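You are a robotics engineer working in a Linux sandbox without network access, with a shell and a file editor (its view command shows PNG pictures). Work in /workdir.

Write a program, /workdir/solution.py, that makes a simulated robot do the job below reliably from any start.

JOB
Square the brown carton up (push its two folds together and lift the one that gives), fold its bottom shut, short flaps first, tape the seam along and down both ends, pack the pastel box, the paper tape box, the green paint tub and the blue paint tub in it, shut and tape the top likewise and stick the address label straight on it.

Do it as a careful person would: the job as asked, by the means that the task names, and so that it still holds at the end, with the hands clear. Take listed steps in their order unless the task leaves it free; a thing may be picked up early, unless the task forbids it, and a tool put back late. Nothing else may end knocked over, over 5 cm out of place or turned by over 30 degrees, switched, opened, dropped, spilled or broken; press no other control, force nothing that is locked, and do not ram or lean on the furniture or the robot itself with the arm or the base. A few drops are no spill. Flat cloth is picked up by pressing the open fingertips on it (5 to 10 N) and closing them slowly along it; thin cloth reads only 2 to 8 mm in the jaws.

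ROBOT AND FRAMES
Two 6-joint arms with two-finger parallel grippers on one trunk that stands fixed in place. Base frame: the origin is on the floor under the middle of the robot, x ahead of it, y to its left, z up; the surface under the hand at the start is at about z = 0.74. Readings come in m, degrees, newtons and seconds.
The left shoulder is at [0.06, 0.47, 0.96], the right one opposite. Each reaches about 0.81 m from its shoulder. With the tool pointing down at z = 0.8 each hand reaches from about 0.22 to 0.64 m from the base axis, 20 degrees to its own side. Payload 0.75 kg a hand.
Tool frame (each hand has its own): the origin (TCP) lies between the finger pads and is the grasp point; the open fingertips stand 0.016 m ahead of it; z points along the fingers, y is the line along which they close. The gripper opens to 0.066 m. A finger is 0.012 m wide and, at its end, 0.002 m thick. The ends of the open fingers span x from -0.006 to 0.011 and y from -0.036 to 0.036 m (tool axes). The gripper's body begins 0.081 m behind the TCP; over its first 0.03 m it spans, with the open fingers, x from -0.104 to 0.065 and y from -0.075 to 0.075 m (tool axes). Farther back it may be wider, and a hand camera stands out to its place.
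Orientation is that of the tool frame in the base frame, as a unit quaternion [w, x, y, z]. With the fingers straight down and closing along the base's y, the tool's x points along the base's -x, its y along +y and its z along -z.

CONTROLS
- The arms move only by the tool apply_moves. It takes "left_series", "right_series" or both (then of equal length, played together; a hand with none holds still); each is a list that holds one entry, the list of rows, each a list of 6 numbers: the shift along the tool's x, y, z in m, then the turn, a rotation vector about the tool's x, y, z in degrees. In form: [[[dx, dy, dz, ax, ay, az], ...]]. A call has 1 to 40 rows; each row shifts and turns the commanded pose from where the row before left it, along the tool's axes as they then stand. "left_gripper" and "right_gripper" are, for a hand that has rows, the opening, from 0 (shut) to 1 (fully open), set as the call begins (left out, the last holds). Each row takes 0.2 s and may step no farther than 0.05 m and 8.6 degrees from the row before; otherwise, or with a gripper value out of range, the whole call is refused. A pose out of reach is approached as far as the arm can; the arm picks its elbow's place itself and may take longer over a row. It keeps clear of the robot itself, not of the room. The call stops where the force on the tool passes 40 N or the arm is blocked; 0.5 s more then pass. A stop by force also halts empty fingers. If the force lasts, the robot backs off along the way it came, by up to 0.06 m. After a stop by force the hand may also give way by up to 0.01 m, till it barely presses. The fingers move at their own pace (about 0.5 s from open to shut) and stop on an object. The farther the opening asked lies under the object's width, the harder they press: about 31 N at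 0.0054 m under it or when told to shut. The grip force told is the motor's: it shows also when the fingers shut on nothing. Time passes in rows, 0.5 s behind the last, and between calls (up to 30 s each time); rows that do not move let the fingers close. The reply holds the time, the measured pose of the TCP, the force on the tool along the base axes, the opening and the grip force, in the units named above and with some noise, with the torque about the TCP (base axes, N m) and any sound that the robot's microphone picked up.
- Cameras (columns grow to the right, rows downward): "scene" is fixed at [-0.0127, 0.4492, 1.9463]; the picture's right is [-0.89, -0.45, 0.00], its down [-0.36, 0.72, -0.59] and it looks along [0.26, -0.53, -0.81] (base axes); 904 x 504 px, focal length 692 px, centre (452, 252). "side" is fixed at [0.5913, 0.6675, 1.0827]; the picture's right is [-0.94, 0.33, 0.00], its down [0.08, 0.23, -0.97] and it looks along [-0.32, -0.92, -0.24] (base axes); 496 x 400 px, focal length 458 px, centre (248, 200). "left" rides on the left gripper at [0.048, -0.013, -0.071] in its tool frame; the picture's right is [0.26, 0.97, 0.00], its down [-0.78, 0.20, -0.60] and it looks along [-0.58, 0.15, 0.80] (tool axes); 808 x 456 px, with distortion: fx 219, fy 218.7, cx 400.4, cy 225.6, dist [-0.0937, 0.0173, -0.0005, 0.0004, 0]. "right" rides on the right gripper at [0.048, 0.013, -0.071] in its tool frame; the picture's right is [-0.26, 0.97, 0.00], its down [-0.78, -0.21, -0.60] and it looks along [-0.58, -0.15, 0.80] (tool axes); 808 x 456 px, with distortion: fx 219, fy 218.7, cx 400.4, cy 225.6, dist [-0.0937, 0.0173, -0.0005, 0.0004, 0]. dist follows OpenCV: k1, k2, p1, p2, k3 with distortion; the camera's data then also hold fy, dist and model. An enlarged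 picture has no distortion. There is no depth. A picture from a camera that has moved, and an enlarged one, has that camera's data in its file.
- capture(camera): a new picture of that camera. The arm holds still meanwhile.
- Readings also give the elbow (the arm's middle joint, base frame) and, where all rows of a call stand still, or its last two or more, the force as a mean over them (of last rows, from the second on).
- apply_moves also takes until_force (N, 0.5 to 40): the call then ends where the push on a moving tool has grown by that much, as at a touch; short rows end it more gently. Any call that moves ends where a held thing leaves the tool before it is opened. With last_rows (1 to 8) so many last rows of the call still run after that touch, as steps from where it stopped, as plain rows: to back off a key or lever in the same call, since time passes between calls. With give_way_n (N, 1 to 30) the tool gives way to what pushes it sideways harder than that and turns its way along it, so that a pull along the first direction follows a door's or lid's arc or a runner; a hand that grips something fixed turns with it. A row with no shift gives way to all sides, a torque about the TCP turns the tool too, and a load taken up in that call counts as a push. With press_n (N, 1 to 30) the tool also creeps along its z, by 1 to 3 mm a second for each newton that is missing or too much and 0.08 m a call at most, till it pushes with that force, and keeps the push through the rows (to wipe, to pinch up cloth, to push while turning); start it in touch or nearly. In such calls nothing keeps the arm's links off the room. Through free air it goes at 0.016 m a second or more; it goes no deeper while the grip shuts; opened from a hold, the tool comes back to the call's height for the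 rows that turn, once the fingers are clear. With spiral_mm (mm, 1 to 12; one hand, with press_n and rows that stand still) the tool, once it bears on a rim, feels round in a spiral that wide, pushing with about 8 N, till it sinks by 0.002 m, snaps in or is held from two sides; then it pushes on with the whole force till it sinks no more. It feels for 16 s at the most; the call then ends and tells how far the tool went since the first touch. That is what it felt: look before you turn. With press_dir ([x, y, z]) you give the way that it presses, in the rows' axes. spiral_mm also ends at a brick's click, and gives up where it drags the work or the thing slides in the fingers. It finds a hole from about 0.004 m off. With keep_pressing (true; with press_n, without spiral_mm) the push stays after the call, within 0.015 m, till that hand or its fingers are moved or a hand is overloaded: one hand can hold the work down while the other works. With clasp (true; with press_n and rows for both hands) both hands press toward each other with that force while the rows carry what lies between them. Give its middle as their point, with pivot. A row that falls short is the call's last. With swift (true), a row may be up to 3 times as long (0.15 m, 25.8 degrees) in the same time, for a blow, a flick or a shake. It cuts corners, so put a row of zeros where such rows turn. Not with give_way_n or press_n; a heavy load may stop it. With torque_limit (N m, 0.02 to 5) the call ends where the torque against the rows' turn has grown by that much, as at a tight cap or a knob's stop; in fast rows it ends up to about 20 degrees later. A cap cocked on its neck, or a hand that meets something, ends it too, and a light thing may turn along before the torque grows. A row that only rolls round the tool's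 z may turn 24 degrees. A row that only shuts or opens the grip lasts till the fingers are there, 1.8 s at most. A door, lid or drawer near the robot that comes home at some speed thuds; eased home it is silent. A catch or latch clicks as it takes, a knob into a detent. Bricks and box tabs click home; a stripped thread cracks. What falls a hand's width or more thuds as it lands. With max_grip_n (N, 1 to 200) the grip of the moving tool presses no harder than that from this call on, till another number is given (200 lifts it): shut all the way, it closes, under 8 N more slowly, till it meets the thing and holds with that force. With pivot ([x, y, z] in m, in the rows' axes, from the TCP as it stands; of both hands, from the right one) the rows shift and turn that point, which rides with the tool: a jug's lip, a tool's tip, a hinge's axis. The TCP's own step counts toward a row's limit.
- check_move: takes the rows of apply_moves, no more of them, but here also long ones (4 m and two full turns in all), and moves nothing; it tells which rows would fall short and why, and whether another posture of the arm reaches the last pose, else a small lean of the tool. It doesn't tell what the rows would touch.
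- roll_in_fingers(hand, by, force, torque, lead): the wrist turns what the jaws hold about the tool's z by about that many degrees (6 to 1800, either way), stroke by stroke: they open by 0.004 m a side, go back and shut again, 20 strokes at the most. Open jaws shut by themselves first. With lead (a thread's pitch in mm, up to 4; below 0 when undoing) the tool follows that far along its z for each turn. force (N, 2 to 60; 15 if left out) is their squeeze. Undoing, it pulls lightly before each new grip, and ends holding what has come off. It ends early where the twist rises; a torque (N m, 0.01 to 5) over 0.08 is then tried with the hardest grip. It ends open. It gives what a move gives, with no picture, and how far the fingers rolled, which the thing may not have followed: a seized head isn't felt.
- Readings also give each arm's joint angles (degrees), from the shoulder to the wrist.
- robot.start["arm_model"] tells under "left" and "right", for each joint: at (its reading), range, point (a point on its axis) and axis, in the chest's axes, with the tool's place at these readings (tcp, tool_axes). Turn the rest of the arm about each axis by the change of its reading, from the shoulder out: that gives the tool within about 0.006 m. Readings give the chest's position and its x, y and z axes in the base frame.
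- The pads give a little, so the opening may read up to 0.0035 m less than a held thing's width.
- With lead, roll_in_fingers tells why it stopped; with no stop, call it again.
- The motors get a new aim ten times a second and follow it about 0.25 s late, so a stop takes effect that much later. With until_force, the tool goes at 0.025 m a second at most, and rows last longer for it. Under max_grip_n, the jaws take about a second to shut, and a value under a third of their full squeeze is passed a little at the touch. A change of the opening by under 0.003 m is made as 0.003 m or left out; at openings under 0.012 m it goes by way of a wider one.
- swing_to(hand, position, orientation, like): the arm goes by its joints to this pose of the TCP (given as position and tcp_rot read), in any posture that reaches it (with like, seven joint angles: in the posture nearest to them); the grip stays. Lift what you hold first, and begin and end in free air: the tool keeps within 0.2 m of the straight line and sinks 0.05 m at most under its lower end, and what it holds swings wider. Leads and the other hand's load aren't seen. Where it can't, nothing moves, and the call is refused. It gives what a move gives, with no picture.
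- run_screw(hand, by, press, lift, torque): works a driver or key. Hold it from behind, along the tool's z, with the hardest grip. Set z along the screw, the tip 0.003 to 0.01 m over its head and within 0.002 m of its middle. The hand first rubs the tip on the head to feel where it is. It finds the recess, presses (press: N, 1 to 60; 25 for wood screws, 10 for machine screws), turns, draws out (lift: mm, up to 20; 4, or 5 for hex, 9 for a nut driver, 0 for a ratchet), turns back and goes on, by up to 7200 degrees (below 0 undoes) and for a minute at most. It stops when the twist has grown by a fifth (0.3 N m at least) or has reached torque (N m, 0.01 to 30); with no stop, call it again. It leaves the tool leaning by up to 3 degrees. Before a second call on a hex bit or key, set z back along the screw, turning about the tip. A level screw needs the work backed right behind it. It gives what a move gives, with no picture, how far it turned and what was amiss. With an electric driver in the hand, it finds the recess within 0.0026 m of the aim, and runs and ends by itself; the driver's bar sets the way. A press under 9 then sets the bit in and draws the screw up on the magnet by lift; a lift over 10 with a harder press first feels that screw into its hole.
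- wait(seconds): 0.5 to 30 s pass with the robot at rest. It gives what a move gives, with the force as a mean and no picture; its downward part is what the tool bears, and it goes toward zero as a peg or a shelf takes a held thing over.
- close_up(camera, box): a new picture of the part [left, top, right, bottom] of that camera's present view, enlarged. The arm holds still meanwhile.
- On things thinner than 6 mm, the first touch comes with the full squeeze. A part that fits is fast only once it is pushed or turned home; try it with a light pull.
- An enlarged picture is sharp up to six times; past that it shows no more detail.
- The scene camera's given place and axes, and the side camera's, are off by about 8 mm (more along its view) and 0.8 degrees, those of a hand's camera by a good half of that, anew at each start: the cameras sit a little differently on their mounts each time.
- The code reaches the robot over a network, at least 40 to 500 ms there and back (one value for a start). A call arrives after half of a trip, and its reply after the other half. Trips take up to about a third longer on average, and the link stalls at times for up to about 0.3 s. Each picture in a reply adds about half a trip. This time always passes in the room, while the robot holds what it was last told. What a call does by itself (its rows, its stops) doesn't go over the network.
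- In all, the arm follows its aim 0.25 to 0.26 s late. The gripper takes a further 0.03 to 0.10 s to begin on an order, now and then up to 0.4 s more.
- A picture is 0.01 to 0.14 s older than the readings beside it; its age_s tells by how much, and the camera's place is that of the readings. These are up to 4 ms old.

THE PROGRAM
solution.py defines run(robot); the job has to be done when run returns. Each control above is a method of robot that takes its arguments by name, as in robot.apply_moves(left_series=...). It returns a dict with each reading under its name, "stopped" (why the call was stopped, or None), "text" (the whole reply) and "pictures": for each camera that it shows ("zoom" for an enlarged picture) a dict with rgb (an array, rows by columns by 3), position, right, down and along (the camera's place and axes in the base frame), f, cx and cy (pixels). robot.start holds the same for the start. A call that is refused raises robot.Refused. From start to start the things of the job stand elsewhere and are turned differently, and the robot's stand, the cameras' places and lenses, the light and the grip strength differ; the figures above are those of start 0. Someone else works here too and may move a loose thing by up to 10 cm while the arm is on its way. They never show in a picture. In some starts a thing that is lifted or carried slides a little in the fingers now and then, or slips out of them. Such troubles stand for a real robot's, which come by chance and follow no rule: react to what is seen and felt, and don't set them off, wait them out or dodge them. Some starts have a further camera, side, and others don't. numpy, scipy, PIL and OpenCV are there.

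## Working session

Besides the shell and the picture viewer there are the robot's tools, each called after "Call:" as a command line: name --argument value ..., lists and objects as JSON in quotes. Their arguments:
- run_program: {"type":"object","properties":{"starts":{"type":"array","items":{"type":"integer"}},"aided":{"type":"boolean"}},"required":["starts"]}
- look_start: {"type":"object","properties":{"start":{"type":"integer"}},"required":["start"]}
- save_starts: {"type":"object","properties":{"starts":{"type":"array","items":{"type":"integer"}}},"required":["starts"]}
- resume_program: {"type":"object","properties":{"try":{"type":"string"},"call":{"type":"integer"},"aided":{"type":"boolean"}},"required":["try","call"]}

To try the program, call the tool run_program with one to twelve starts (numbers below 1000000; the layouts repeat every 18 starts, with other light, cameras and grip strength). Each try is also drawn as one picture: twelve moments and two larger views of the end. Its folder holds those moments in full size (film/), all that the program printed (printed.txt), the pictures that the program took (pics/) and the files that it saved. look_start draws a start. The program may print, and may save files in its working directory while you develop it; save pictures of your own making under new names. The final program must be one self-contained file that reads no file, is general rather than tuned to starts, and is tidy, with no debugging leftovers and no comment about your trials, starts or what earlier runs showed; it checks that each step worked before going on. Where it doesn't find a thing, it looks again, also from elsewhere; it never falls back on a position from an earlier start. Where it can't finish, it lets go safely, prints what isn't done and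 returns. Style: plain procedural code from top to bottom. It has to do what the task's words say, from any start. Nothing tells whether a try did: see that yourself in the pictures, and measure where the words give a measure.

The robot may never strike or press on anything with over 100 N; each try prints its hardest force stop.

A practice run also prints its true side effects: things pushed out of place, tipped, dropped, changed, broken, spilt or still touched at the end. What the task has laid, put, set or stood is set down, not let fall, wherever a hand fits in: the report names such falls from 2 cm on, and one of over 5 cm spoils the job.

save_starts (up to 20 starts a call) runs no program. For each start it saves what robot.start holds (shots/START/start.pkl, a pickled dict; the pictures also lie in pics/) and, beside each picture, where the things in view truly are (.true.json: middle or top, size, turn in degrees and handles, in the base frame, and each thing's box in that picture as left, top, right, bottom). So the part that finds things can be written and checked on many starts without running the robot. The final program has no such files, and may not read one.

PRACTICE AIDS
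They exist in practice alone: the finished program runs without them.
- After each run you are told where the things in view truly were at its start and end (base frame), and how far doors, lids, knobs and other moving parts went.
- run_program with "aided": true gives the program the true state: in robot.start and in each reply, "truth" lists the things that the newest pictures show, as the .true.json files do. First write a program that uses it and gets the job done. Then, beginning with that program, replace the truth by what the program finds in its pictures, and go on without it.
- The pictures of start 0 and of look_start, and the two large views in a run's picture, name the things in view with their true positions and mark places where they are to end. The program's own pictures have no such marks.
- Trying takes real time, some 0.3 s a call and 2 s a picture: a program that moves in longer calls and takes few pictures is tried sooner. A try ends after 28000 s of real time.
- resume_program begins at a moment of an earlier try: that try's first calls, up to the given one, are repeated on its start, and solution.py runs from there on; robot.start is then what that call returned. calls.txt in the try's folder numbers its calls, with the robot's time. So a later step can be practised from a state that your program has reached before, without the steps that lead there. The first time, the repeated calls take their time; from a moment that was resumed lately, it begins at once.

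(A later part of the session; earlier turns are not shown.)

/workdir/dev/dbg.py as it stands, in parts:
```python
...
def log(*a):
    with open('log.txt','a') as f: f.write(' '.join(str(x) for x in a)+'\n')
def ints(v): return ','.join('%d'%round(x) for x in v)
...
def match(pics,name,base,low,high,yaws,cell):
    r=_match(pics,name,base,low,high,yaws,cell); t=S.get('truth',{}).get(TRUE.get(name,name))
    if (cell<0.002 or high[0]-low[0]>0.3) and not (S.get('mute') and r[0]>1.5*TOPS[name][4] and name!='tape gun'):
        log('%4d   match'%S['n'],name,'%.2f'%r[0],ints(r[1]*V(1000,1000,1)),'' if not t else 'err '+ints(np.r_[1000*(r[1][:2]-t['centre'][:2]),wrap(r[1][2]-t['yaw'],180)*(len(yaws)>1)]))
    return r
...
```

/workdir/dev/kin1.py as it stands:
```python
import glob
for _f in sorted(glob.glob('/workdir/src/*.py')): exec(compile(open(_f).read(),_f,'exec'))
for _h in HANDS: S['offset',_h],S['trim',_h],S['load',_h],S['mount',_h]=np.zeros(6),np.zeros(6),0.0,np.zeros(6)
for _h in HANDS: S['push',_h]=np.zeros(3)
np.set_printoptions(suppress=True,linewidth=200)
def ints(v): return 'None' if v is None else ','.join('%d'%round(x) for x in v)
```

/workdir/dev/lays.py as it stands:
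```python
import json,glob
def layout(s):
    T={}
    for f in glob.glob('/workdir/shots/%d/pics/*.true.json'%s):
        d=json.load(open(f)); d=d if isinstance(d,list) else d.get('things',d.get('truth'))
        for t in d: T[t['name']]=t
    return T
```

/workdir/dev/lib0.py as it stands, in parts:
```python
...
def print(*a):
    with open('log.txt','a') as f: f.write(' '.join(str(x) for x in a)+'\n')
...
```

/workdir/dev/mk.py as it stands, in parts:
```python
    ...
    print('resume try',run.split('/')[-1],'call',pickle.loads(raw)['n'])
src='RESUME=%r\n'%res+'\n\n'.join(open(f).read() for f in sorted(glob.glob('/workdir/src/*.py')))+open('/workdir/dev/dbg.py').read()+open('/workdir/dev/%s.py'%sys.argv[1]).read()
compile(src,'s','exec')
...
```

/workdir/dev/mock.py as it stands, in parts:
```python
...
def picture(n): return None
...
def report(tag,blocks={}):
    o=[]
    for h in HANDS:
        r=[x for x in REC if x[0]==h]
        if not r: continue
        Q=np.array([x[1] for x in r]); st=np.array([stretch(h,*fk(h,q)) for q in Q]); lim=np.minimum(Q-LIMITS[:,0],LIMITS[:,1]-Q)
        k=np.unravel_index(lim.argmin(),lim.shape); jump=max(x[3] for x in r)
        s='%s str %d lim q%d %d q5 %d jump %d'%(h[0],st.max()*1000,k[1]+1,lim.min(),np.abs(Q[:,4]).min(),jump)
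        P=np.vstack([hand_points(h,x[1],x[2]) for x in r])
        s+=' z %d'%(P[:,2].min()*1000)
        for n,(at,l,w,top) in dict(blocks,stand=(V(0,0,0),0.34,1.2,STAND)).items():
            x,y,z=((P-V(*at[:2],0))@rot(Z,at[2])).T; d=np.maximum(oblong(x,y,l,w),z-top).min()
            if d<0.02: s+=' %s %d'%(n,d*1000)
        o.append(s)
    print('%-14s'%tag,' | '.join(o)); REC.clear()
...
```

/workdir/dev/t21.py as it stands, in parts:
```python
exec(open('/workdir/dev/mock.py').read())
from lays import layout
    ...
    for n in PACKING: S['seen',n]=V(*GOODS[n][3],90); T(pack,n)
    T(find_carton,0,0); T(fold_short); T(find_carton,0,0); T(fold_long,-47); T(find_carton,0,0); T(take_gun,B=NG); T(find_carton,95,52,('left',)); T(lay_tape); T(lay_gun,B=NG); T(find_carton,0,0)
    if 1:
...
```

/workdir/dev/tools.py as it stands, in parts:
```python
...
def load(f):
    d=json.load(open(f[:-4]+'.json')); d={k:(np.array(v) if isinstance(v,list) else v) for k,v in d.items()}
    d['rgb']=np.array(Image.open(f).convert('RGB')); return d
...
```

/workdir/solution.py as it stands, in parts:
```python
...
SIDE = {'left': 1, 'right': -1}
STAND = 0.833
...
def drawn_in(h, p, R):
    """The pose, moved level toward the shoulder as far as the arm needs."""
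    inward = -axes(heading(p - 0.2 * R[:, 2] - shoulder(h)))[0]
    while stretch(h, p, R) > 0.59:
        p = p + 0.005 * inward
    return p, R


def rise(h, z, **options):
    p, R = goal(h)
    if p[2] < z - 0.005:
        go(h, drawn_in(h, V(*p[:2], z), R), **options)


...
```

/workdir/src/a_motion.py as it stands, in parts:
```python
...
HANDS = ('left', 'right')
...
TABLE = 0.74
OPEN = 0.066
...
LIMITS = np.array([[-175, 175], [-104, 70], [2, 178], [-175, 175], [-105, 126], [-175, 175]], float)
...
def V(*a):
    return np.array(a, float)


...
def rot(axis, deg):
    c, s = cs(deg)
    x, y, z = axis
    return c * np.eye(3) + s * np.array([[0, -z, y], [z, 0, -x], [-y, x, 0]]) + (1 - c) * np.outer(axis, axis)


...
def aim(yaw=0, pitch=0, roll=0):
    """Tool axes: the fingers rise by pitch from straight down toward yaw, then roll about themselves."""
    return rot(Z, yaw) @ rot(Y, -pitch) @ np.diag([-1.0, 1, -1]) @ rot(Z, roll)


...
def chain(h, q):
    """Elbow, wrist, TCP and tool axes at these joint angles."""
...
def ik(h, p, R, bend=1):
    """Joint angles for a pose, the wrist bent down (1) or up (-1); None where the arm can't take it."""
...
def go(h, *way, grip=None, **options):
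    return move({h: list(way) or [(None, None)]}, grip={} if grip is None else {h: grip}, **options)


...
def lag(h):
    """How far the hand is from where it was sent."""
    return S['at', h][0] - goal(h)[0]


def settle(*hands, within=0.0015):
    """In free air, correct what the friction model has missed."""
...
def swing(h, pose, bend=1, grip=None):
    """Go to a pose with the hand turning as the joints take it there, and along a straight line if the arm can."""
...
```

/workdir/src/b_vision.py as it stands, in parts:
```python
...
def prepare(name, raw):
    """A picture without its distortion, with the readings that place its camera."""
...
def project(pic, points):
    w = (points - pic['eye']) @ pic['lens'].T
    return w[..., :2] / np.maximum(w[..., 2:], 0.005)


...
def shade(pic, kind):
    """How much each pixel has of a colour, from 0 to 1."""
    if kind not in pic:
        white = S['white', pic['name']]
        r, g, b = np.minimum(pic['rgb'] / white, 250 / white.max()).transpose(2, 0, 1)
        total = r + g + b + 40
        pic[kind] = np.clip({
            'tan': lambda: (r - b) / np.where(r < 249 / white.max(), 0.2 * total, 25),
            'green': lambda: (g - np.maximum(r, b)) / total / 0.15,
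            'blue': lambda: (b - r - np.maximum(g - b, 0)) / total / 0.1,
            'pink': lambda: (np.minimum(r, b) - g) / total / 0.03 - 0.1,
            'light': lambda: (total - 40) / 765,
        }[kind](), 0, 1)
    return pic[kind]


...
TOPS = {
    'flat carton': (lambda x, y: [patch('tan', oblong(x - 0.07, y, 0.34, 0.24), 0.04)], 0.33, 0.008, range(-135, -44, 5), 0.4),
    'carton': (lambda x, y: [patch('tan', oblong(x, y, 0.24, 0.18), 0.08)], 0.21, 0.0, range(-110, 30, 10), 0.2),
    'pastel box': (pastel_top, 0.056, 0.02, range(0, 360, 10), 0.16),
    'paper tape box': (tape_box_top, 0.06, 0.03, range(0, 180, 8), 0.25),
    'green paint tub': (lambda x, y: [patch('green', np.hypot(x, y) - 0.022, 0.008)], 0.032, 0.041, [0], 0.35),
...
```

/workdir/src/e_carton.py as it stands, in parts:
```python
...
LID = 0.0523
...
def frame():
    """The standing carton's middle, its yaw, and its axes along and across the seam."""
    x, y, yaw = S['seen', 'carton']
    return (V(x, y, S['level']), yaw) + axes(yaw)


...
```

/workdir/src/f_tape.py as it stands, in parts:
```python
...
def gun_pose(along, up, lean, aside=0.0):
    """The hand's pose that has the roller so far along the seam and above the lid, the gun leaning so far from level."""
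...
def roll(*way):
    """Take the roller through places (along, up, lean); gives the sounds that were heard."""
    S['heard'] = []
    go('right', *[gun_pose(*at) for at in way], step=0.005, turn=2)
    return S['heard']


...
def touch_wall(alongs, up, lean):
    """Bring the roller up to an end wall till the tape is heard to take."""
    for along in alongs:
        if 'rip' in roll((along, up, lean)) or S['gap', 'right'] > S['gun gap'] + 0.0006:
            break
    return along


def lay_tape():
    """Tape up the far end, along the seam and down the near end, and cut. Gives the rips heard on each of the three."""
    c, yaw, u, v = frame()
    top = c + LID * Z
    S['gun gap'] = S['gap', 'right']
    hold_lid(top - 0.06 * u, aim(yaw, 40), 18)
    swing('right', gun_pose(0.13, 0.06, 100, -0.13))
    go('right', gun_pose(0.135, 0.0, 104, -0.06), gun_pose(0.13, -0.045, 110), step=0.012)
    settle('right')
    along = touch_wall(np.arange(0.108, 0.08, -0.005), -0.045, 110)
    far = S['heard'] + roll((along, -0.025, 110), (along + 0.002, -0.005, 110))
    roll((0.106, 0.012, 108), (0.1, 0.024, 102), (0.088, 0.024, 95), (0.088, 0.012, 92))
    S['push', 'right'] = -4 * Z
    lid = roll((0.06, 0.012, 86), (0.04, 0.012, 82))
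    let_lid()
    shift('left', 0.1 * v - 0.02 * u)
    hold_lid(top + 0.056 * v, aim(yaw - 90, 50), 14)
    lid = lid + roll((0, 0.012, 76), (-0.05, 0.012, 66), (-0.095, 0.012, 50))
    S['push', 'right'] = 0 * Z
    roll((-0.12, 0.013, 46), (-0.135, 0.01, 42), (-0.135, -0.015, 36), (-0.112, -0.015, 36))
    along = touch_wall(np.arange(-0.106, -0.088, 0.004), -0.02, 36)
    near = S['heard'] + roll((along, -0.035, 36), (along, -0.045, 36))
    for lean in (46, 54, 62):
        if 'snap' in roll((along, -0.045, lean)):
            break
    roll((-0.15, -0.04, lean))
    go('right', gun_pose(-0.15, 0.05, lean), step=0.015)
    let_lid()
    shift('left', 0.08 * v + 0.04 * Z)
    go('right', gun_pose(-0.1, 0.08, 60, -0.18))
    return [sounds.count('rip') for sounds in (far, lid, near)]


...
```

View /workdir/pics/a.png

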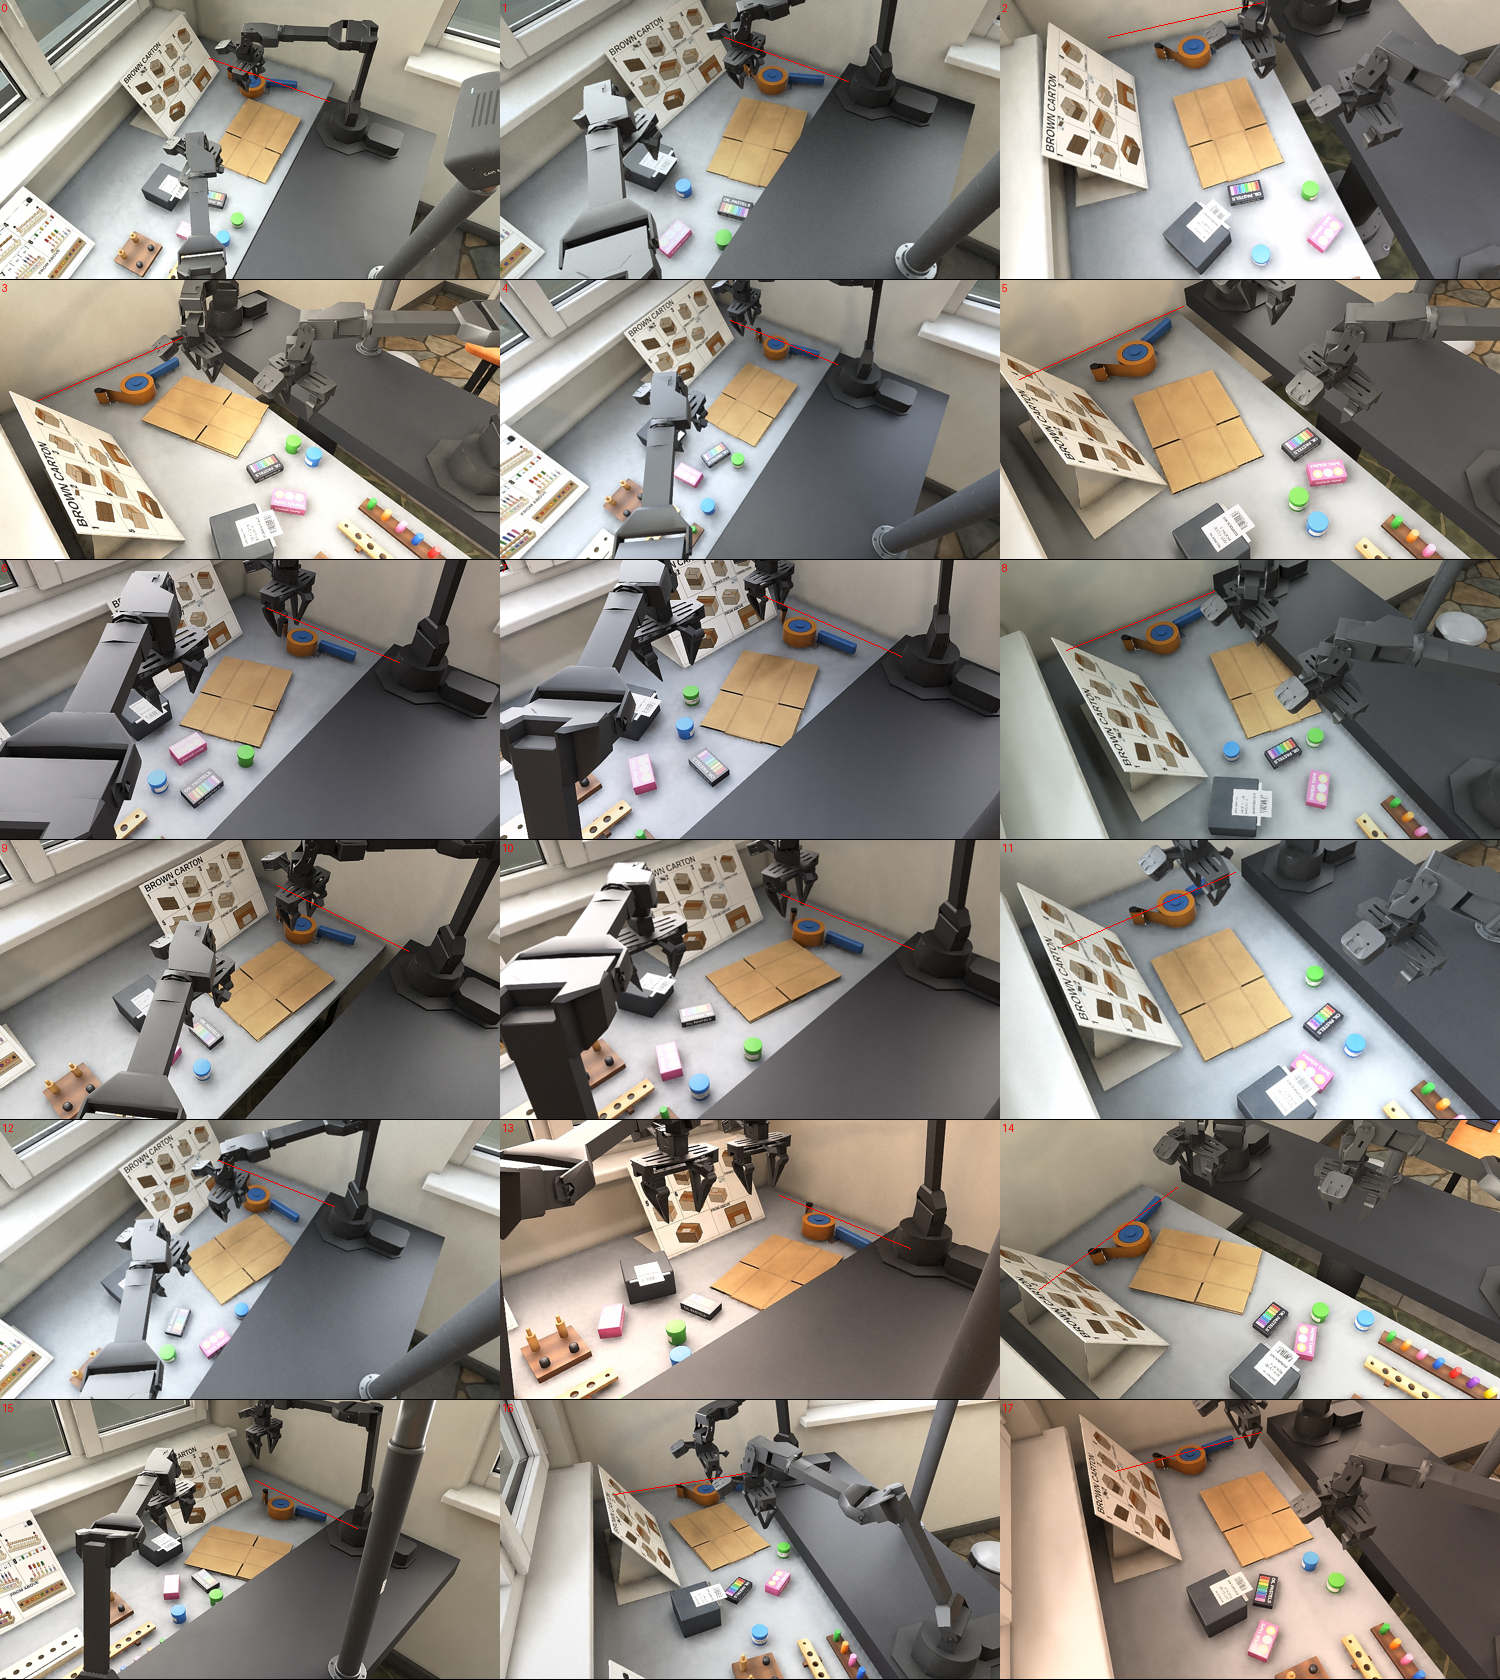

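```bash
cd /workdir; cat > dev/t24.py <<'E'
import json,numpy as np,glob,cv2
from PIL import Image, ImageDraw
M=Image.new('RGB',(6*260,3*330))
for k in range(18):
    f=glob.glob('/workdir/shots/%d/pics/*scene.png'%k)[0]; im=np.array(Image.open(f).convert('RGB')); c=json.load(open(f[:-3]+'json'))
    print(k,np.round(c['position'],2),end=' ')
    fs=glob.glob('/workdir/shots/%d/pics/*side.json'%k)
    if fs: print('side',np.round(json.load(open(fs[0]))['position'],2),end='')
    print()
    y,x=np.meshgrid(np.linspace(0.3,-0.75,260),np.linspace(0.9,-0.43,330))
    z=np.where(x<0.172,0.833,0.74)
    e=np.dstack([x,y,z])-c['position']; u=c['f']*(e@c['right'])/(e@c['along'])+c['cx']; v=c['f']*(e@c['down'])/(e@c['along'])+c['cy']
    o=Image.fromarray(cv2.remap(im,np.float32(u),np.float32(v),cv2.INTER_AREA)); d=ImageDraw.Draw(o)
    P=lambda x,y:((0.3-y)/1.05*260,(0.9-x)/1.33*330)
    for X in(0.25,0.0,-0.2): d.line([P(X,0.3),P(X,-0.75)],fill='red')
    d.line([P(0.9,-0.13),P(-0.43,-0.13)],fill='cyan'); d.text((2,2),str(k),fill='red')
    M.paste(o,(k%6*260,k//6*330))
M.save('/workdir/pics/a.png')
E
python3 dev/t24.py
```

```text
0 [-0.01  0.45  1.95] side [0.59 0.67 1.08]
1 [-0.04  0.41  1.6 ] side [0.59 0.77 1.07]
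2 [0.59 0.4  1.63] side [0.31 0.73 1.19]
3 [0.76 0.41 1.47] side [0.27 0.75 1.1 ]
4 [0.02 0.31 1.64] side [0.23 0.76 1.05]
5 [0.73 0.4  1.56] side [ 0.17 -0.28  1.74]
6 [-0.06  0.4   1.47] side [0.66 0.72 1.15]
7 [-0.13  0.4   1.49] side [0.17 0.76 1.08]
8 [0.66 0.35 1.6 ] side [ 0.12 -0.13  1.77]
9 [0.   0.33 1.57] side [0.25 1.02 1.36]
10 [-0.15  0.46  1.45] side [0.21 0.8  1.08]
11 [0.7  0.22 1.57] side [ 0.14 -0.18  1.78]
12 [-0.03  0.32  1.66] side [0.64 0.67 1.16]
13 [-0.26  0.43  1.37] side [0.54 1.03 1.37]
14 [0.89 0.19 1.59] side [ 0.14 -0.2   1.83]
15 [-0.41  0.54  1.64] side [0.65 0.6  1.27]
16 [0.63 0.84 1.59] side [-0.11  0.56  1.16]
17 [0.69 0.4  1.54] side [-0.17  0.53  1.14]
```

View /workdir/pics/a.png

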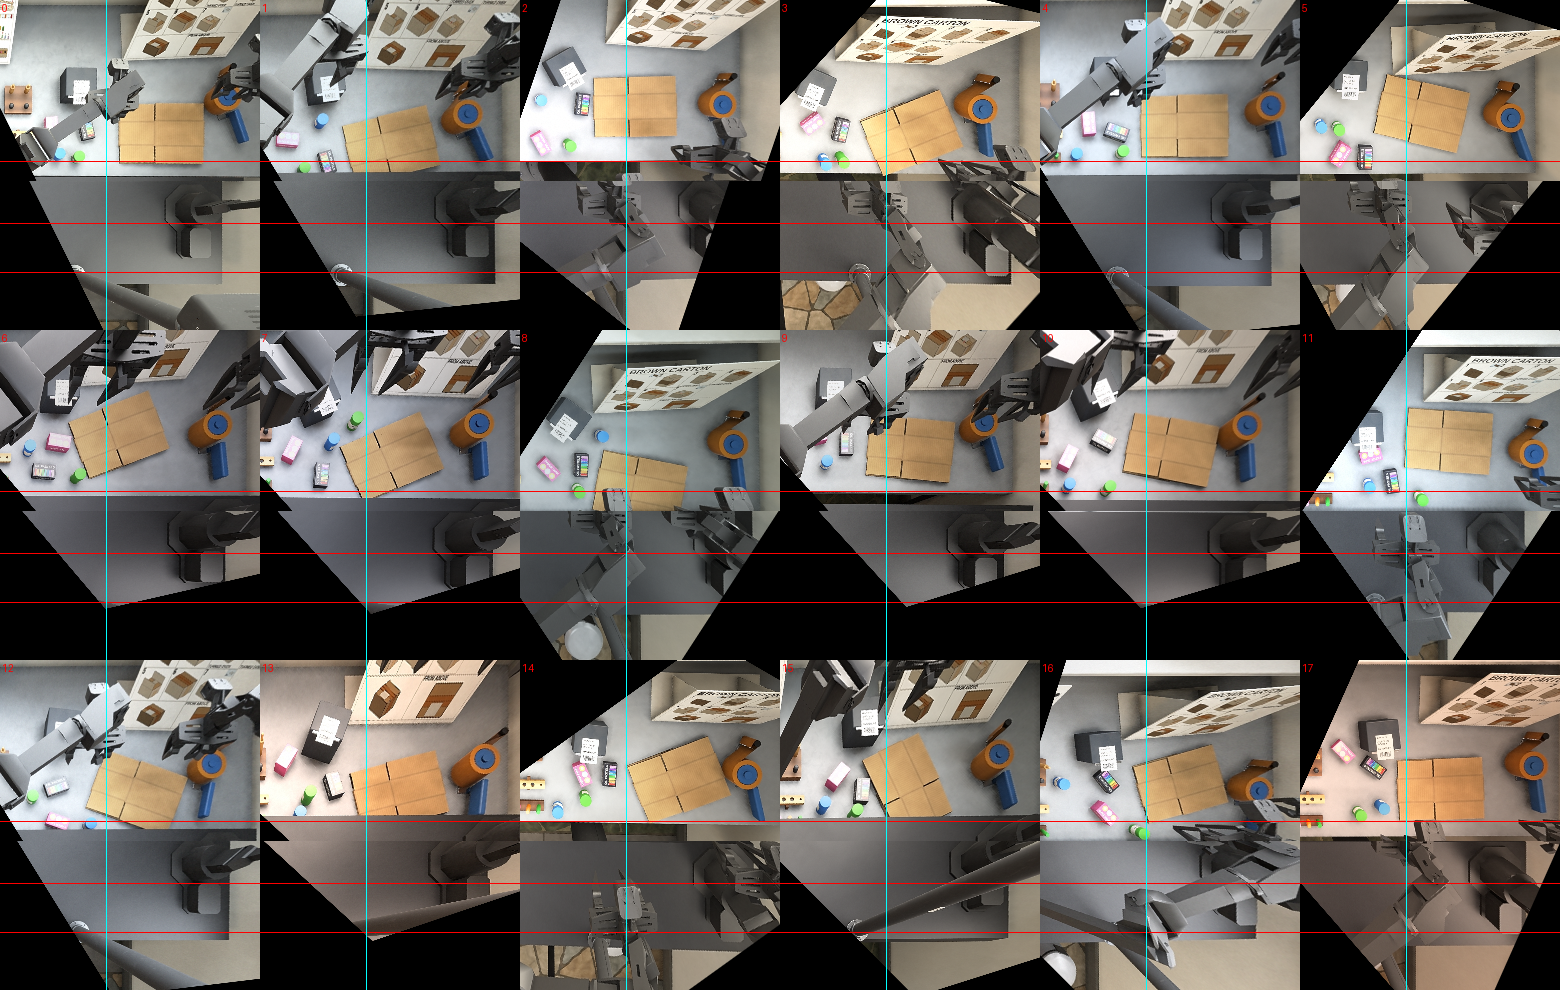

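```bash
cd /workdir; sed -n '/== 5/,$p' runs/083_start7/log.txt | cut -c1-220; python3 - <<'E'
from PIL import Image
R='/workdir/runs/083_start7/pics/'
M=Image.new('RGB',(1616,912))
for k,n in enumerate(('411','414','430','435')):
    M.paste(Image.open(R+n+'_right.png'),(k%2*808,k//2*456))
M.save('/workdir/pics/a.png')
E
```

```text
== 5 tape the bottom
 244   match tape gun 0.67 436,-492,5 err -1,2,1
 250   fit 0.79 -59,-17 -0.0 52.0
 250 see_hang -> True
 253   fit 0.75 314,-123 -17.0 88.1 53.1 45.3
 253 find_carton 95 52 -> [53.137, 45.281]
 273 touch_wall [0.108, 0.103, 0.098, 0.093, 0.088, 0.083] -0.045 110 -> 0.08299999999999998
 290 >> apply_moves  heard: snap, rip
 290 touch_wall [-0.106, -0.102, -0.098, -0.094, -0.09] -0.02 36 -> -0.102
 292 >> apply_moves  heard: snap
 297 lay_tape -> [2, 11, 1]
       B taped 316,-124,861 yaw -15 tilt 90 lw 87.2 | B l96 r92 f90 b90 | T l? r? f? b1
       gun in tool 45,-15,46 tilt 90 [0.968, 1.299]
       T blue tape gun 438,-492,769 yaw 4.0 tilt 0 [0.74, 0.798]
 309   fit 0.60 314,-122 -15.7 87.6 86.2 86.7
 309 find_carton 95 90 -> [86.189, 86.661]
       B  316,-124,861 yaw -15 tilt 90 lw 87.2 | B l96 r? f90 b90 | T l0 r? f0 b1
MARK 6 309 t 783
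== 6 turn the carton over
 313 >> apply_moves  right hand out of reach, approached as far as the arm can: row 3 (row 3: the arm would meet the robot's body; 
 317 >> apply_moves  right hand out of reach, approached as far as the arm can: row 2 (row 2: the arm would meet the robot's body; 
 321 >> apply_moves  right hand out of reach, approached as far as the arm can: row 1 (row 1: the arm would meet the robot's body; 
 325 >> apply_moves  right hand out of reach, approached as far as the arm can: row 1 (row 1: the arm would meet the robot's body; 
 329 >> apply_moves  right hand out of reach, approached as far as the arm can: row 1 (row 1: the arm would meet the robot's body; 
 342   fit 0.68 302,-141 4.3 93.6 2.0 2.8
 342 find_carton 0 0 -> [2.043, 2.797]
       B  303,-142,792 yaw -176 tilt 90 lw 87.2 | B l? r90 f90 b90 | T l0 r0 f0 b0
MARK 7 342 t 846
== 7 open its top wide
 360   fit 0.69 334,-131 -24.5 94.1 -46.1 -46.6
 360 find_carton 0 -47 -> [-46.102, -46.574]
       B  338,-132,792 yaw 156 tilt 90 lw 87.2 | B l? r90 f90 b90 | T l0 r0 f-47 b-47
MARK 8 360 t 905
== 8 pack the goods
 381 lower_in pastel box -> True
       T pastel box 396,-145,757 yaw -112.0 tilt 0 [0.747, 0.767]
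       B  338,-132,792 yaw 156 tilt 90 lw 87.2 | B l90 r? f? b90 | T l0 r0 f-47 b-47
 383   match paper tape box 0.18 88,21,178 err -16,-20,89
 385   match paper tape box 0.25 90,36,92 err -14,-5,3
 387   match paper tape box 0.21 56,42,90 err -48,1,1
 389   match paper tape box 0.19 119,15,2 err 15,-26,-87
 391   match paper tape box 0.23 100,41,92 err -4,0,3
 393   match paper tape box 0.21 56,41,90 err -48,0,1
Traceback (most recent call last):
  File "solution.py", line 1517, in run
    try: f(robot)
         ~^^^^^^^
  File "solution.py", line 1541, in run
    log('==',k,STEPS[k][0]); STEPS[k][1](); S['step']=k+1
                             ~~~~~~~~~~~^^
  File "solution.py", line 1339, in pack_all
    pack(name)
    ~~~~^^^^^^
  File "solution.py", line 1333, in pack
    raise Failed('the %s could not be packed' % name)
<run_path>.Failed: the paper tape box could not be packed

END call 393 t 965
```

View /workdir/pics/a.png

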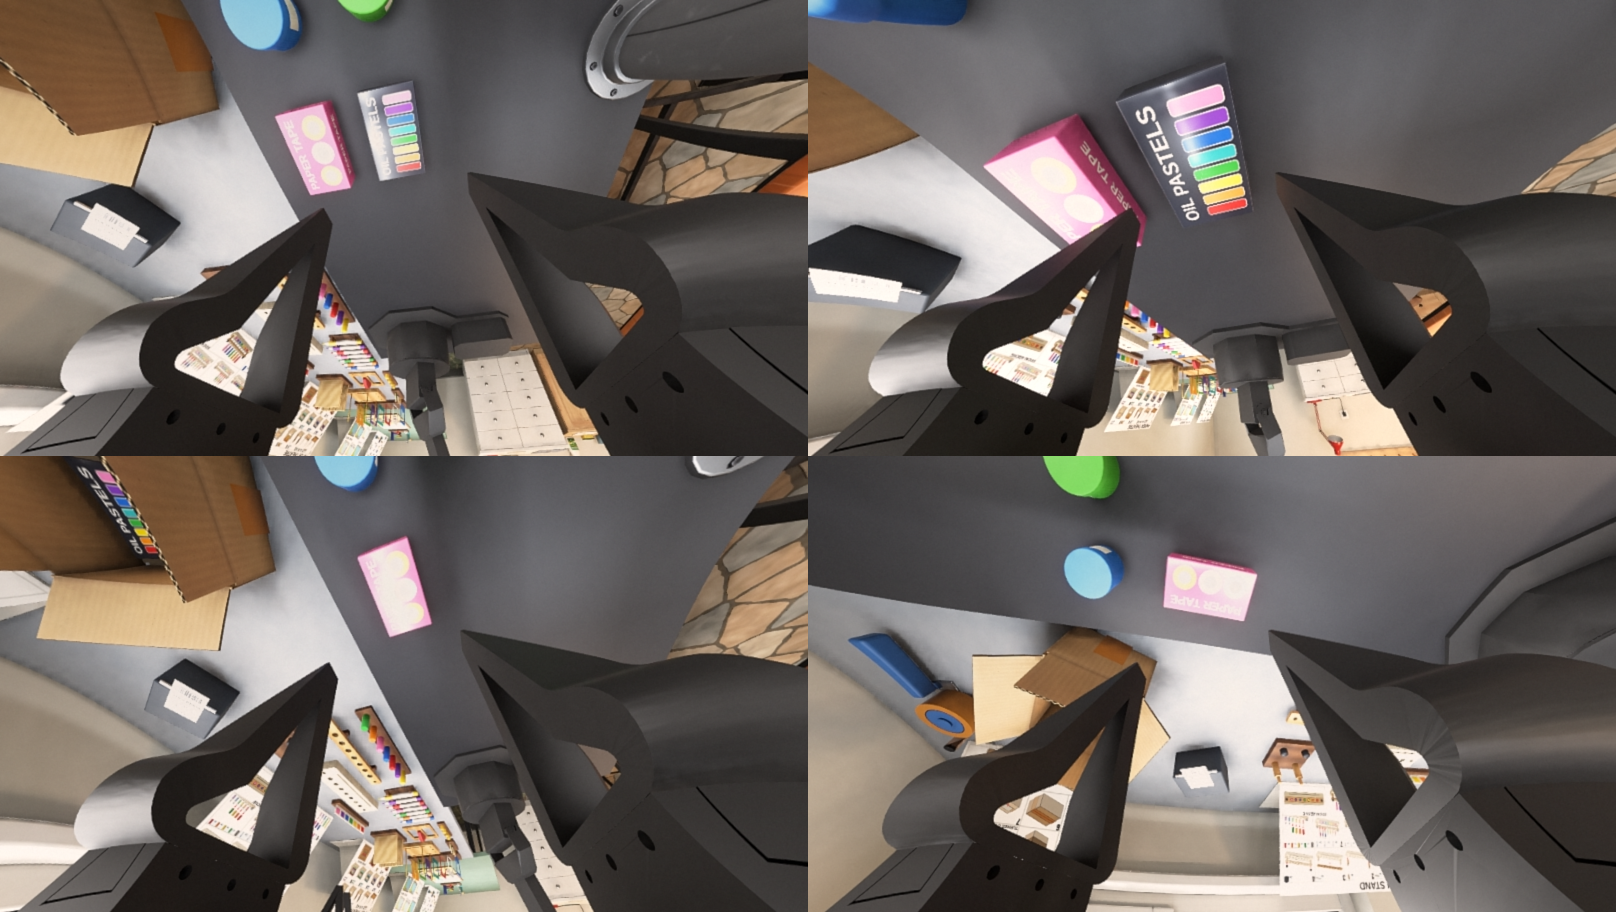

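```bash
cd /workdir; cat dev/t20.py | head -30; python3 - <<'E'
from PIL import Image
import numpy as np,pickle
S=pickle.load(open('/workdir/runs/083_start7/ck_8.pkl','rb')); print(S['white','right'],S['white','left'])
im=np.array(Image.open('/workdir/runs/083_start7/pics/430_right.png').convert('RGB')).astype(int)
print(im[125,355:430:3])
im=Image.open('/workdir/runs/083_start7/pics/430_right.png').crop((330,60,470,200)).resize((420,420),Image.LANCZOS)
g=Image.open('/workdir/runs/083_start7/pics/244_right.png') if 0 else None
import glob
fs=sorted(glob.glob('/workdir/runs/083_start7/pics/*_right.png')); print([f.split('/')[-1][:3] for f in fs])
M=Image.new('RGB',(420+808,456)); M.paste(im,(0,0))
f=[f for f in fs if int(f.split('/')[-1][:3])>270][0]; M.paste(Image.open(f),(420,0)); M.save('/workdir/pics/a.png')
E
```

```text
exec(open('/workdir/dev/kin1.py').read())
import pickle,json
from PIL import Image
S.update(pickle.load(open('runs/078_start11/ck_a.pkl','rb')))
def raw(f):
    d=json.load(open(f[:-4]+'.json')); d['rgb']=np.array(Image.open(f).convert('RGB')); return d
src=open('dev/dbg.py').read(); exec(src[src.index('LAST=[]'):src.index('def traced')])
p,R=S['at','right']
for n in (335,339,346):
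    pic=prepare('right',raw('runs/079_start11/pics/%d_right.png'%n))
    def model(x):
        G=R@aim(0,x[2],180).T
        return posed([drum(V(0.037,0.010+x[5],x[6]),0.053+x[3],0.024+x[4])],p-G@V(x[0],-0.015,x[1]),G)
    for sp in (1e-6,0.003):
        x,share=fit([pic],model,[-0.06,-0.006,50 if n>335 else 12,0,0,0,0],[0.006,0.004,5,sp,sp,sp,sp],'tan',(30,18,10,5,3))
        print(n,(x*V(1000,1000,1,1000,1000,1000,1000)).round(1),round(share,2))
    LAST[:]=[[pic],model(x),'tan']; S['n']=n; overlay('g')
[1.0088725  0.99443114 0.9967122 ] [0.9558994 1.0011044 1.0428636]
[[101  95 102]
 [102  93 101]
 [102  92  99]
 [101  86  96]
 [208 167 190]
 [241 200 222]
 [242 211 223]
 [241 227 225]
 [241 230 226]
 [243 232 226]
 [242 234 226]
 [241 234 225]
 [241 233 224]
 [243 233 227]
 [244 231 226]
 [245 233 226]
 [244 233 226]
 [241 233 225]
 [239 232 225]
 [246 223 230]
 [238 175 210]
 [244 167 210]
 [ 79  49  62]
 [ 70  63  66]
 [ 70  63  67]]
['000', '010', '013', '016', '019', '021', '024', '053', '056', '068', '072', '158', '176', '207', '228', '253', '264', '282', '285', '291', '353', '387', '406', '411', '414', '430', '433', '435', '437', '439', '441']
```

View /workdir/pics/a.png

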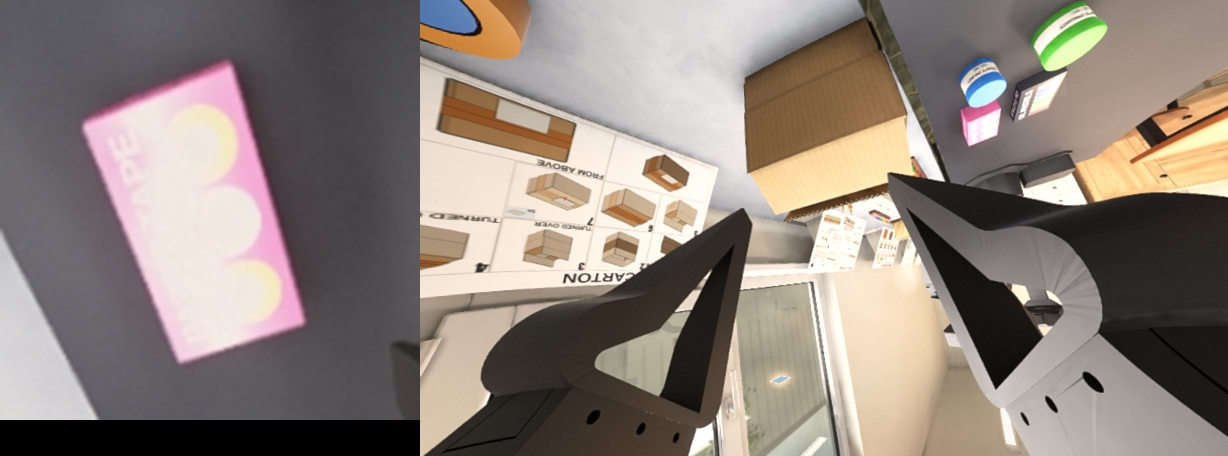

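```bash
cd /workdir; cat > dev/off.py <<'E'
exec(open('/workdir/dev/kin1.py').read())
import pickle,json,glob
from PIL import Image
def raw(f):
    d=json.load(open(f[:-4]+'.json')); d['rgb']=np.array(Image.open(f).convert('RGB')); return d
def load(f,gap=OPEN,bend=1):
    d=raw(f); name=f[:-4].split('_')[-1]
    if name in HANDS:
        s=SIDE[name]; M=np.c_[V(0.26*s,0.97,0),V(-0.78,0.205*s,-0.6),V(-0.58,0.15*s,0.8)]; U,_,W=np.linalg.svd(M); M=U@W
        U,_,W=np.linalg.svd(np.c_[d['right'],d['down'],d['along']]@M.T); R=U@W
        p=np.array(d['position'])-R@V(0.048,-0.013*s,-0.071); off=S['offset',name]; S['offset',name]=np.zeros(6)
        L=LIMITS.copy(); LIMITS[:,0]-=10; LIMITS[:,1]+=10; q=ik(name,p,R,bend)
        if q is None: q=ik(name,p,R,-bend)
        LIMITS[:]=L; S['offset',name]=off; S['read',name]=q; S['gap',name]=gap
    return prepare(name,d)
def state(run,ck): S.update(pickle.load(open('/workdir/runs/%s/ck_%s.pkl'%(run,ck),'rb')))
_s=open('/workdir/dev/dbg.py').read(); exec(_s[_s.index('LAST=[]'):_s.index('def traced')])
E
sed -i "s|'pink': lambda: (np.minimum(r, b) - g) / total / 0.03 - 0.1,|'pink': lambda: (np.minimum(r, b) - g - 6) / 14,|" src/b_vision.py
cat > dev/t25.py <<'E'
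exec(open('/workdir/dev/off.py').read())
def score(pics,name,base,near,span):
    yaws=TOPS[name][3]; at=match(pics,name,base,near-span,near+span,yaws,0.003)[1]
    return match(pics,name,base,at[:2]-0.008,at[:2]+0.008,at[2]+np.arange(-8,9),0.001)
state('083_start7',8)
for n in (411,414,430,433,435,437,439,441):
    s,at=score([load('runs/083_start7/pics/%d_right.png'%n)],'paper tape box',STAND,V(0.1,0.04),0.12); print(n,'%.2f'%s,ints(at*V(1000,1000,1)))
from lays import layout
for run in ('083_start7','083_start8','077_start11'):
    state(run,1 if '083' in run else 'a'); t=layout(int(run.split('start')[1]))['paper tape box']; print(run,t['centre'],t['yaw'])
    for f in sorted(glob.glob('runs/%s/pics/*_left.png'%run))[7:14]:
        s,at=score([load(f)],'paper tape box',TABLE,V(*t['centre'][:2]),0.12); print(f[-12:],'%.2f'%s,ints(at*V(1000,1000,1)),end=' | ')
    print()
E
cd /workdir; PYTHONPATH=dev python3 dev/t25.py
```

```text
Traceback (most recent call last):
  File "/workdir/dev/t25.py", line 1, in <module>
    exec(open('/workdir/dev/off.py').read())
    ~~~~^^^^^^^^^^^^^^^^^^^^^^^^^^^^^^^^^^^^
  File "<string>", line 1, in <module>
  File "<string>", line 2, in <module>
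  File "/workdir/src/a_motion.py", line 4, in <module>
    import cv2
ModuleNotFoundError: No module named 'cv2'
```

```bash
cd /workdir; echo $PYTHONPATH; python3 dev/t25.py
```

```text
411 0.46 102,42,90
414 0.31 105,21,1
430 0.44 103,41,89
433 0.39 102,42,89
435 0.32 99,42,91
437 0.34 102,34,90
439 0.48 101,42,90
441 0.28 92,42,89
083_start7 [0.4, 0.196, 0.755] -26.0
062_left.png 0.51 396,197,154 | 064_left.png 0.39 389,185,154 | 095_left.png 0.22 417,198,64 | 098_left.png 0.03 317,99,91 | 114_left.png 0.66 395,197,154 | 117_left.png 0.70 395,197,154 | 133_left.png 0.10 361,78,176 | 
083_start8 [0.348, 0.205, 0.755] -137.0
063_left.png 0.48 346,204,44 | 066_left.png 0.46 344,203,43 | 068_left.png 0.32 336,197,44 | 072_left.png 0.36 332,191,44 | 117_left.png 0.67 344,204,43 | 120_left.png 0.70 344,204,43 | 134_left.png 0.09 399,92,86 | 
077_start11 [0.395, 0.02, 0.755] 105.0
```

```bash
cd /workdir; python3 - <<'E'
import re
s=open('src/f_tape.py').read()
s=s.replace("""    go('right', gun_pose(0.135, 0.0, 104, -0.06), gun_pose(0.13, -0.045, 110), step=0.012)
    settle('right')
    along = touch_wall(np.arange(0.108, 0.08, -0.005), -0.045, 110)
    far = S['heard'] + roll((along, -0.025, 110), (along + 0.002, -0.005, 110))
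""","""    go('right', gun_pose(0.135, 0.0, 104, -0.06), gun_pose(0.13, -0.06, 110), step=0.012)
    settle('right')
    along = touch_wall((0.1, 0.094, 0.088), -0.06, 110)
    far = S['heard'] + roll((along, -0.04, 110))+ roll((along, -0.025, 110))+roll((along + 0.002, -0.005, 110))
""")
s=s.replace("""(-0.05, 0.012, 66), (-0.095, 0.012, 50))
""","""(-0.05, 0.012, 66), (-0.095, 0.012, 50))+roll((-0.103,0.012,49))+roll((-0.11,0.011,48))
""")
s=s.replace("go('right', gun_pose(-0.1, 0.08, 60, -0.18))","go('right', gun_pose(0, 0.08, 70), gun_pose(0.05, 0.08, 70, -0.12))")
open('src/f_tape.py','w').write(s)
s=open('dev/mock.py').read()
s=s.replace("""        s+=' z %d'%(P[:,2].min()*1000)
""","""        s+=' z %d'%(P[:,2].min()*1000)
        A=np.array([chain(h,q)[:2] for q in Q]).reshape(-1,3); y=min(A[:,1].min()-0.05,P[:,1].min())
        if y<-0.6: s+=' WALL %d'%(y*1000)
        if np.hypot(A[:,0]+0.2,A[:,1]+0.02).min()<0.2: s+=' pole %d'%(np.hypot(A[:,0]+0.2,A[:,1]+0.02).min()*1000)
""")
open('dev/mock.py','w').write(s)
E
cat >> dev/dbg.py <<'E'
def ends(tag):
    c,yaw,u,v=frame(); top=c+LID*Z; ims=[]; rise('right',1.0)
    for s in(1,-1):
        R=aim(yaw+(90 if s<0 else 0),0,(180 if s>0 else -90)); p=top+s*0.15*u+0.02*Z
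        R=aim(yaw+40,10,140) if s>0 else aim(yaw+60,0,60)
        swing('right',drawn_in('right',p+0.1*Z,R),grip=OPEN); go('right',drawn_in('right',p,R)); pic=picture('right'); rise('right',1.0)
        a,b=np.meshgrid(np.arange(-0.08,0.08,0.0005),np.arange(-0.01,0.11,0.0005))
        im=np.clip(cv2.remap(pic['rgb'],np.float32(project(pic,top+s*0.1036*u+a[...,None]*v-b[...,None]*Z)),None,cv2.INTER_LINEAR)*1.3,0,255).astype(np.uint8)
        for k in range(11): cv2.line(im,(0,20+20*k),(30 if k%5 else 60,20+20*k),(255,0,0),1)
        ims.append(im)
    R=aim(yaw+90,10,0); swing('right',drawn_in('right',top+0.1*Z+0.03*v,R)); pic=picture('right')
    a,b=np.meshgrid(np.arange(-0.12,0.12,0.000667),np.arange(-0.08,0.08,0.000667))
    ims.append(np.clip(cv2.remap(pic['rgb'],np.float32(project(pic,top+a[...,None]*u-b[...,None]*v)),None,cv2.INTER_LINEAR),0,255).astype(np.uint8)[:240])
    cv2.imwrite('ends_%s.png'%tag,np.hstack(ims)[...,::-1])
def trace_roll():
    g=roll
    def w(*way):
        r=g(*way); log('%4d    roll'%S['n'],ints(V(*way[-1])*V(1000,1000,1)),' '.join(r),'lag',ints(rot(Z,-frame()[1])@lag('right')*1000),'g %.1f'%(S['gap','right']*1000)); return r
    globals()['roll']=w
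E
python3 dev/t21.py 2>&1 | head -40
```

```text
[  0.31  -0.12 -15.  ] [  0.338  -0.13  -25.   ]
push_folds     l str 443 lim q2 23 q5 22 jump 10 z 738 l11 10 l13 17 | r str 373 lim q3 35 q5 35 jump 7 z 745 gun -6
Traceback (most recent call last):
  File "/workdir/dev/t21.py", line 11, in <module>
    T(stand_up,V(0.32,-0.13,TABLE),-90,78); T(find_carton,0,0); T(fold_short); T(find_carton,0,0); T(bring_carton,0,0); T(fold_long,0); T(find_carton,0,0)
    ~^^^^^^^^^^^^^^^^^^^^^^^^^^^^^^^^^^^^^
  File "/workdir/dev/t21.py", line 9, in <lambda>
    T=lambda f,*a,**k:trial(f.__name__,f,*a,blocks=k.get('B',B)); NG={k:v for k,v in B.items() if k!='gun'}
                      ~~~~~^^^^^^^^^^^^^^^^^^^^^^^^^^^^^^^^^^^^^
  File "<string>", line 49, in trial
TypeError: stand_up() takes 0 positional arguments but 3 were given
```

```bash
cd /workdir; sed -i "s/T(stand_up,V(0.32,-0.13,TABLE),-90,78)/S['tube']=V(0.32,-0.13,TABLE),-90,78; T(stand_up)/" dev/t21.py; sed -i "s/T(fold_long,-47)/T(fold_long,-47)/" dev/t21.py; python3 dev/t21.py 2>&1 | head -34 | cut -c1-200
```

```text
[  0.31  -0.12 -15.  ] [  0.338  -0.13  -25.   ]
push_folds     l str 443 lim q2 23 q5 22 jump 10 z 738 l11 10 l13 17 | r str 373 lim q3 35 q5 35 jump 7 z 745 gun -6
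stand_up       l str 468 lim q2 19 q5 28 jump 10 z 755 kit 7 l11 11 | r str 301 lim q2 25 q5 60 jump 8 z 754 gun 0
find_carton    l str 406 lim q3 70 q5 40 jump 0 z 1022 | r str 262 lim q3 37 q5 66 jump 0 z 1022
fold_short     l str 540 lim q2 37 q5 43 jump 6 z 864 | r str 370 lim q3 39 q5 43 jump 6 z 864
find_carton    l str 521 lim q2 49 q5 40 jump 7 z 992 | r str 359 lim q3 37 q5 63 jump 6 z 991
bring_carton   l str 394 lim q3 67 q5 39 jump 4 z 1022 | r str 453 lim q3 39 q5 60 jump 10 z 933
fold_long      l str 508 lim q2 34 q5 42 jump 6 z 910 | r str 299 lim q3 31 q5 30 jump 8 z 910
find_carton    l str 501 lim q2 50 q5 39 jump 7 z 1022 | r str 283 lim q3 39 q5 48 jump 8 z 1022
take_gun       r str 368 lim q6 25 q5 20 jump 7 z 749 WALL -658
find_carton    l str 394 lim q3 67 q5 39 jump 0 z 1022
lay_tape       l str 581 lim q2 26 q5 42 jump 12 z 911 | r str 571 lim q5 30 q5 49 jump 7 z 955 WALL -652 pole 144
lay_gun        r str 423 lim q6 23 q5 19 jump 7 z 749 WALL -661
find_carton    l str 486 lim q2 53 q5 39 jump 7 z 1010 | r str 371 lim q6 31 q5 46 jump 7 z 873 WALL -661
flip           l str 471 lim q2 19 q5 26 jump 9 z 752 l11 9 | r str 299 lim q3 19 q5 48 jump 8 z 753 stand 5
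find_carton    l str 359 lim q3 59 q5 26 jump 0 z 953 | r str 207 lim q3 26 q5 48 jump 0 z 953
splay          l str 562 lim q2 25 q5 26 jump 20 z 787 | r str 383 lim q3 23 q5 25 jump 11 z 787
find_carton    l str 374 lim q3 62 q5 26 jump 0 z 953 | r str 225 lim q3 30 q5 49 jump 0 z 953
pack           l str 392 lim q5 38 q5 31 jump 7 z 979 | r str 566 lim q5 31 q5 33 jump 13 z 750 stand 4
pack           r str 570 lim q5 29 q5 35 jump 9 z 757 stand 14
pack           r str 496 lim q2 40 q5 44 jump 5 z 798
pack           r str 487 lim q5 40 q5 38 jump 5 z 798
find_carton    l str 383 lim q5 43 q5 26 jump 6 z 953 | r str 427 lim q3 30 q5 48 jump 7 z 953
fold_short     l str 555 lim q6 19 q5 28 jump 7 z 796 stand 5 | r str 578 lim q5 22 q5 49 jump 13 z 796
find_carton    l str 547 lim q6 34 q5 26 jump 7 z 923 | r str 526 lim q3 30 q5 49 jump 11 z 923
fold_long      l str 553 lim q2 16 q5 30 jump 7 z 841 | r str 249 lim q6 15 q5 25 jump 14 z 841
find_carton    l str 537 lim q2 34 q5 26 jump 7 z 953 | r str 230 lim q3 29 q5 31 jump 7 z 953
take_gun       r str 368 lim q6 25 q5 20 jump 7 z 749 WALL -658
find_carton    l str 374 lim q3 62 q5 26 jump 0 z 953
lay_tape       l str 561 lim q2 19 q5 29 jump 8 z 842 | r str 521 lim q6 36 q5 38 jump 7 z 916 WALL -653 pole 131
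lay_gun        r str 402 lim q6 23 q5 19 jump 7 z 749 WALL -661
find_carton    l str 529 lim q2 35 q5 26 jump 6 z 940 | r str 327 lim q3 30 q5 46 jump 7 z 876 WALL -661
label 0        l str 570 lim q2 21 q5 20 jump 11 z 777 f 2 box 5 | r str 480 lim q3 35 q5 43 jump 8 z 843 box 5
label 1        l str 521 lim q2 28 q5 18 jump 8 z 777 f 2 box 4 | r str 480 lim q3 35 q5 43 jump 8 z 843 box 5
```

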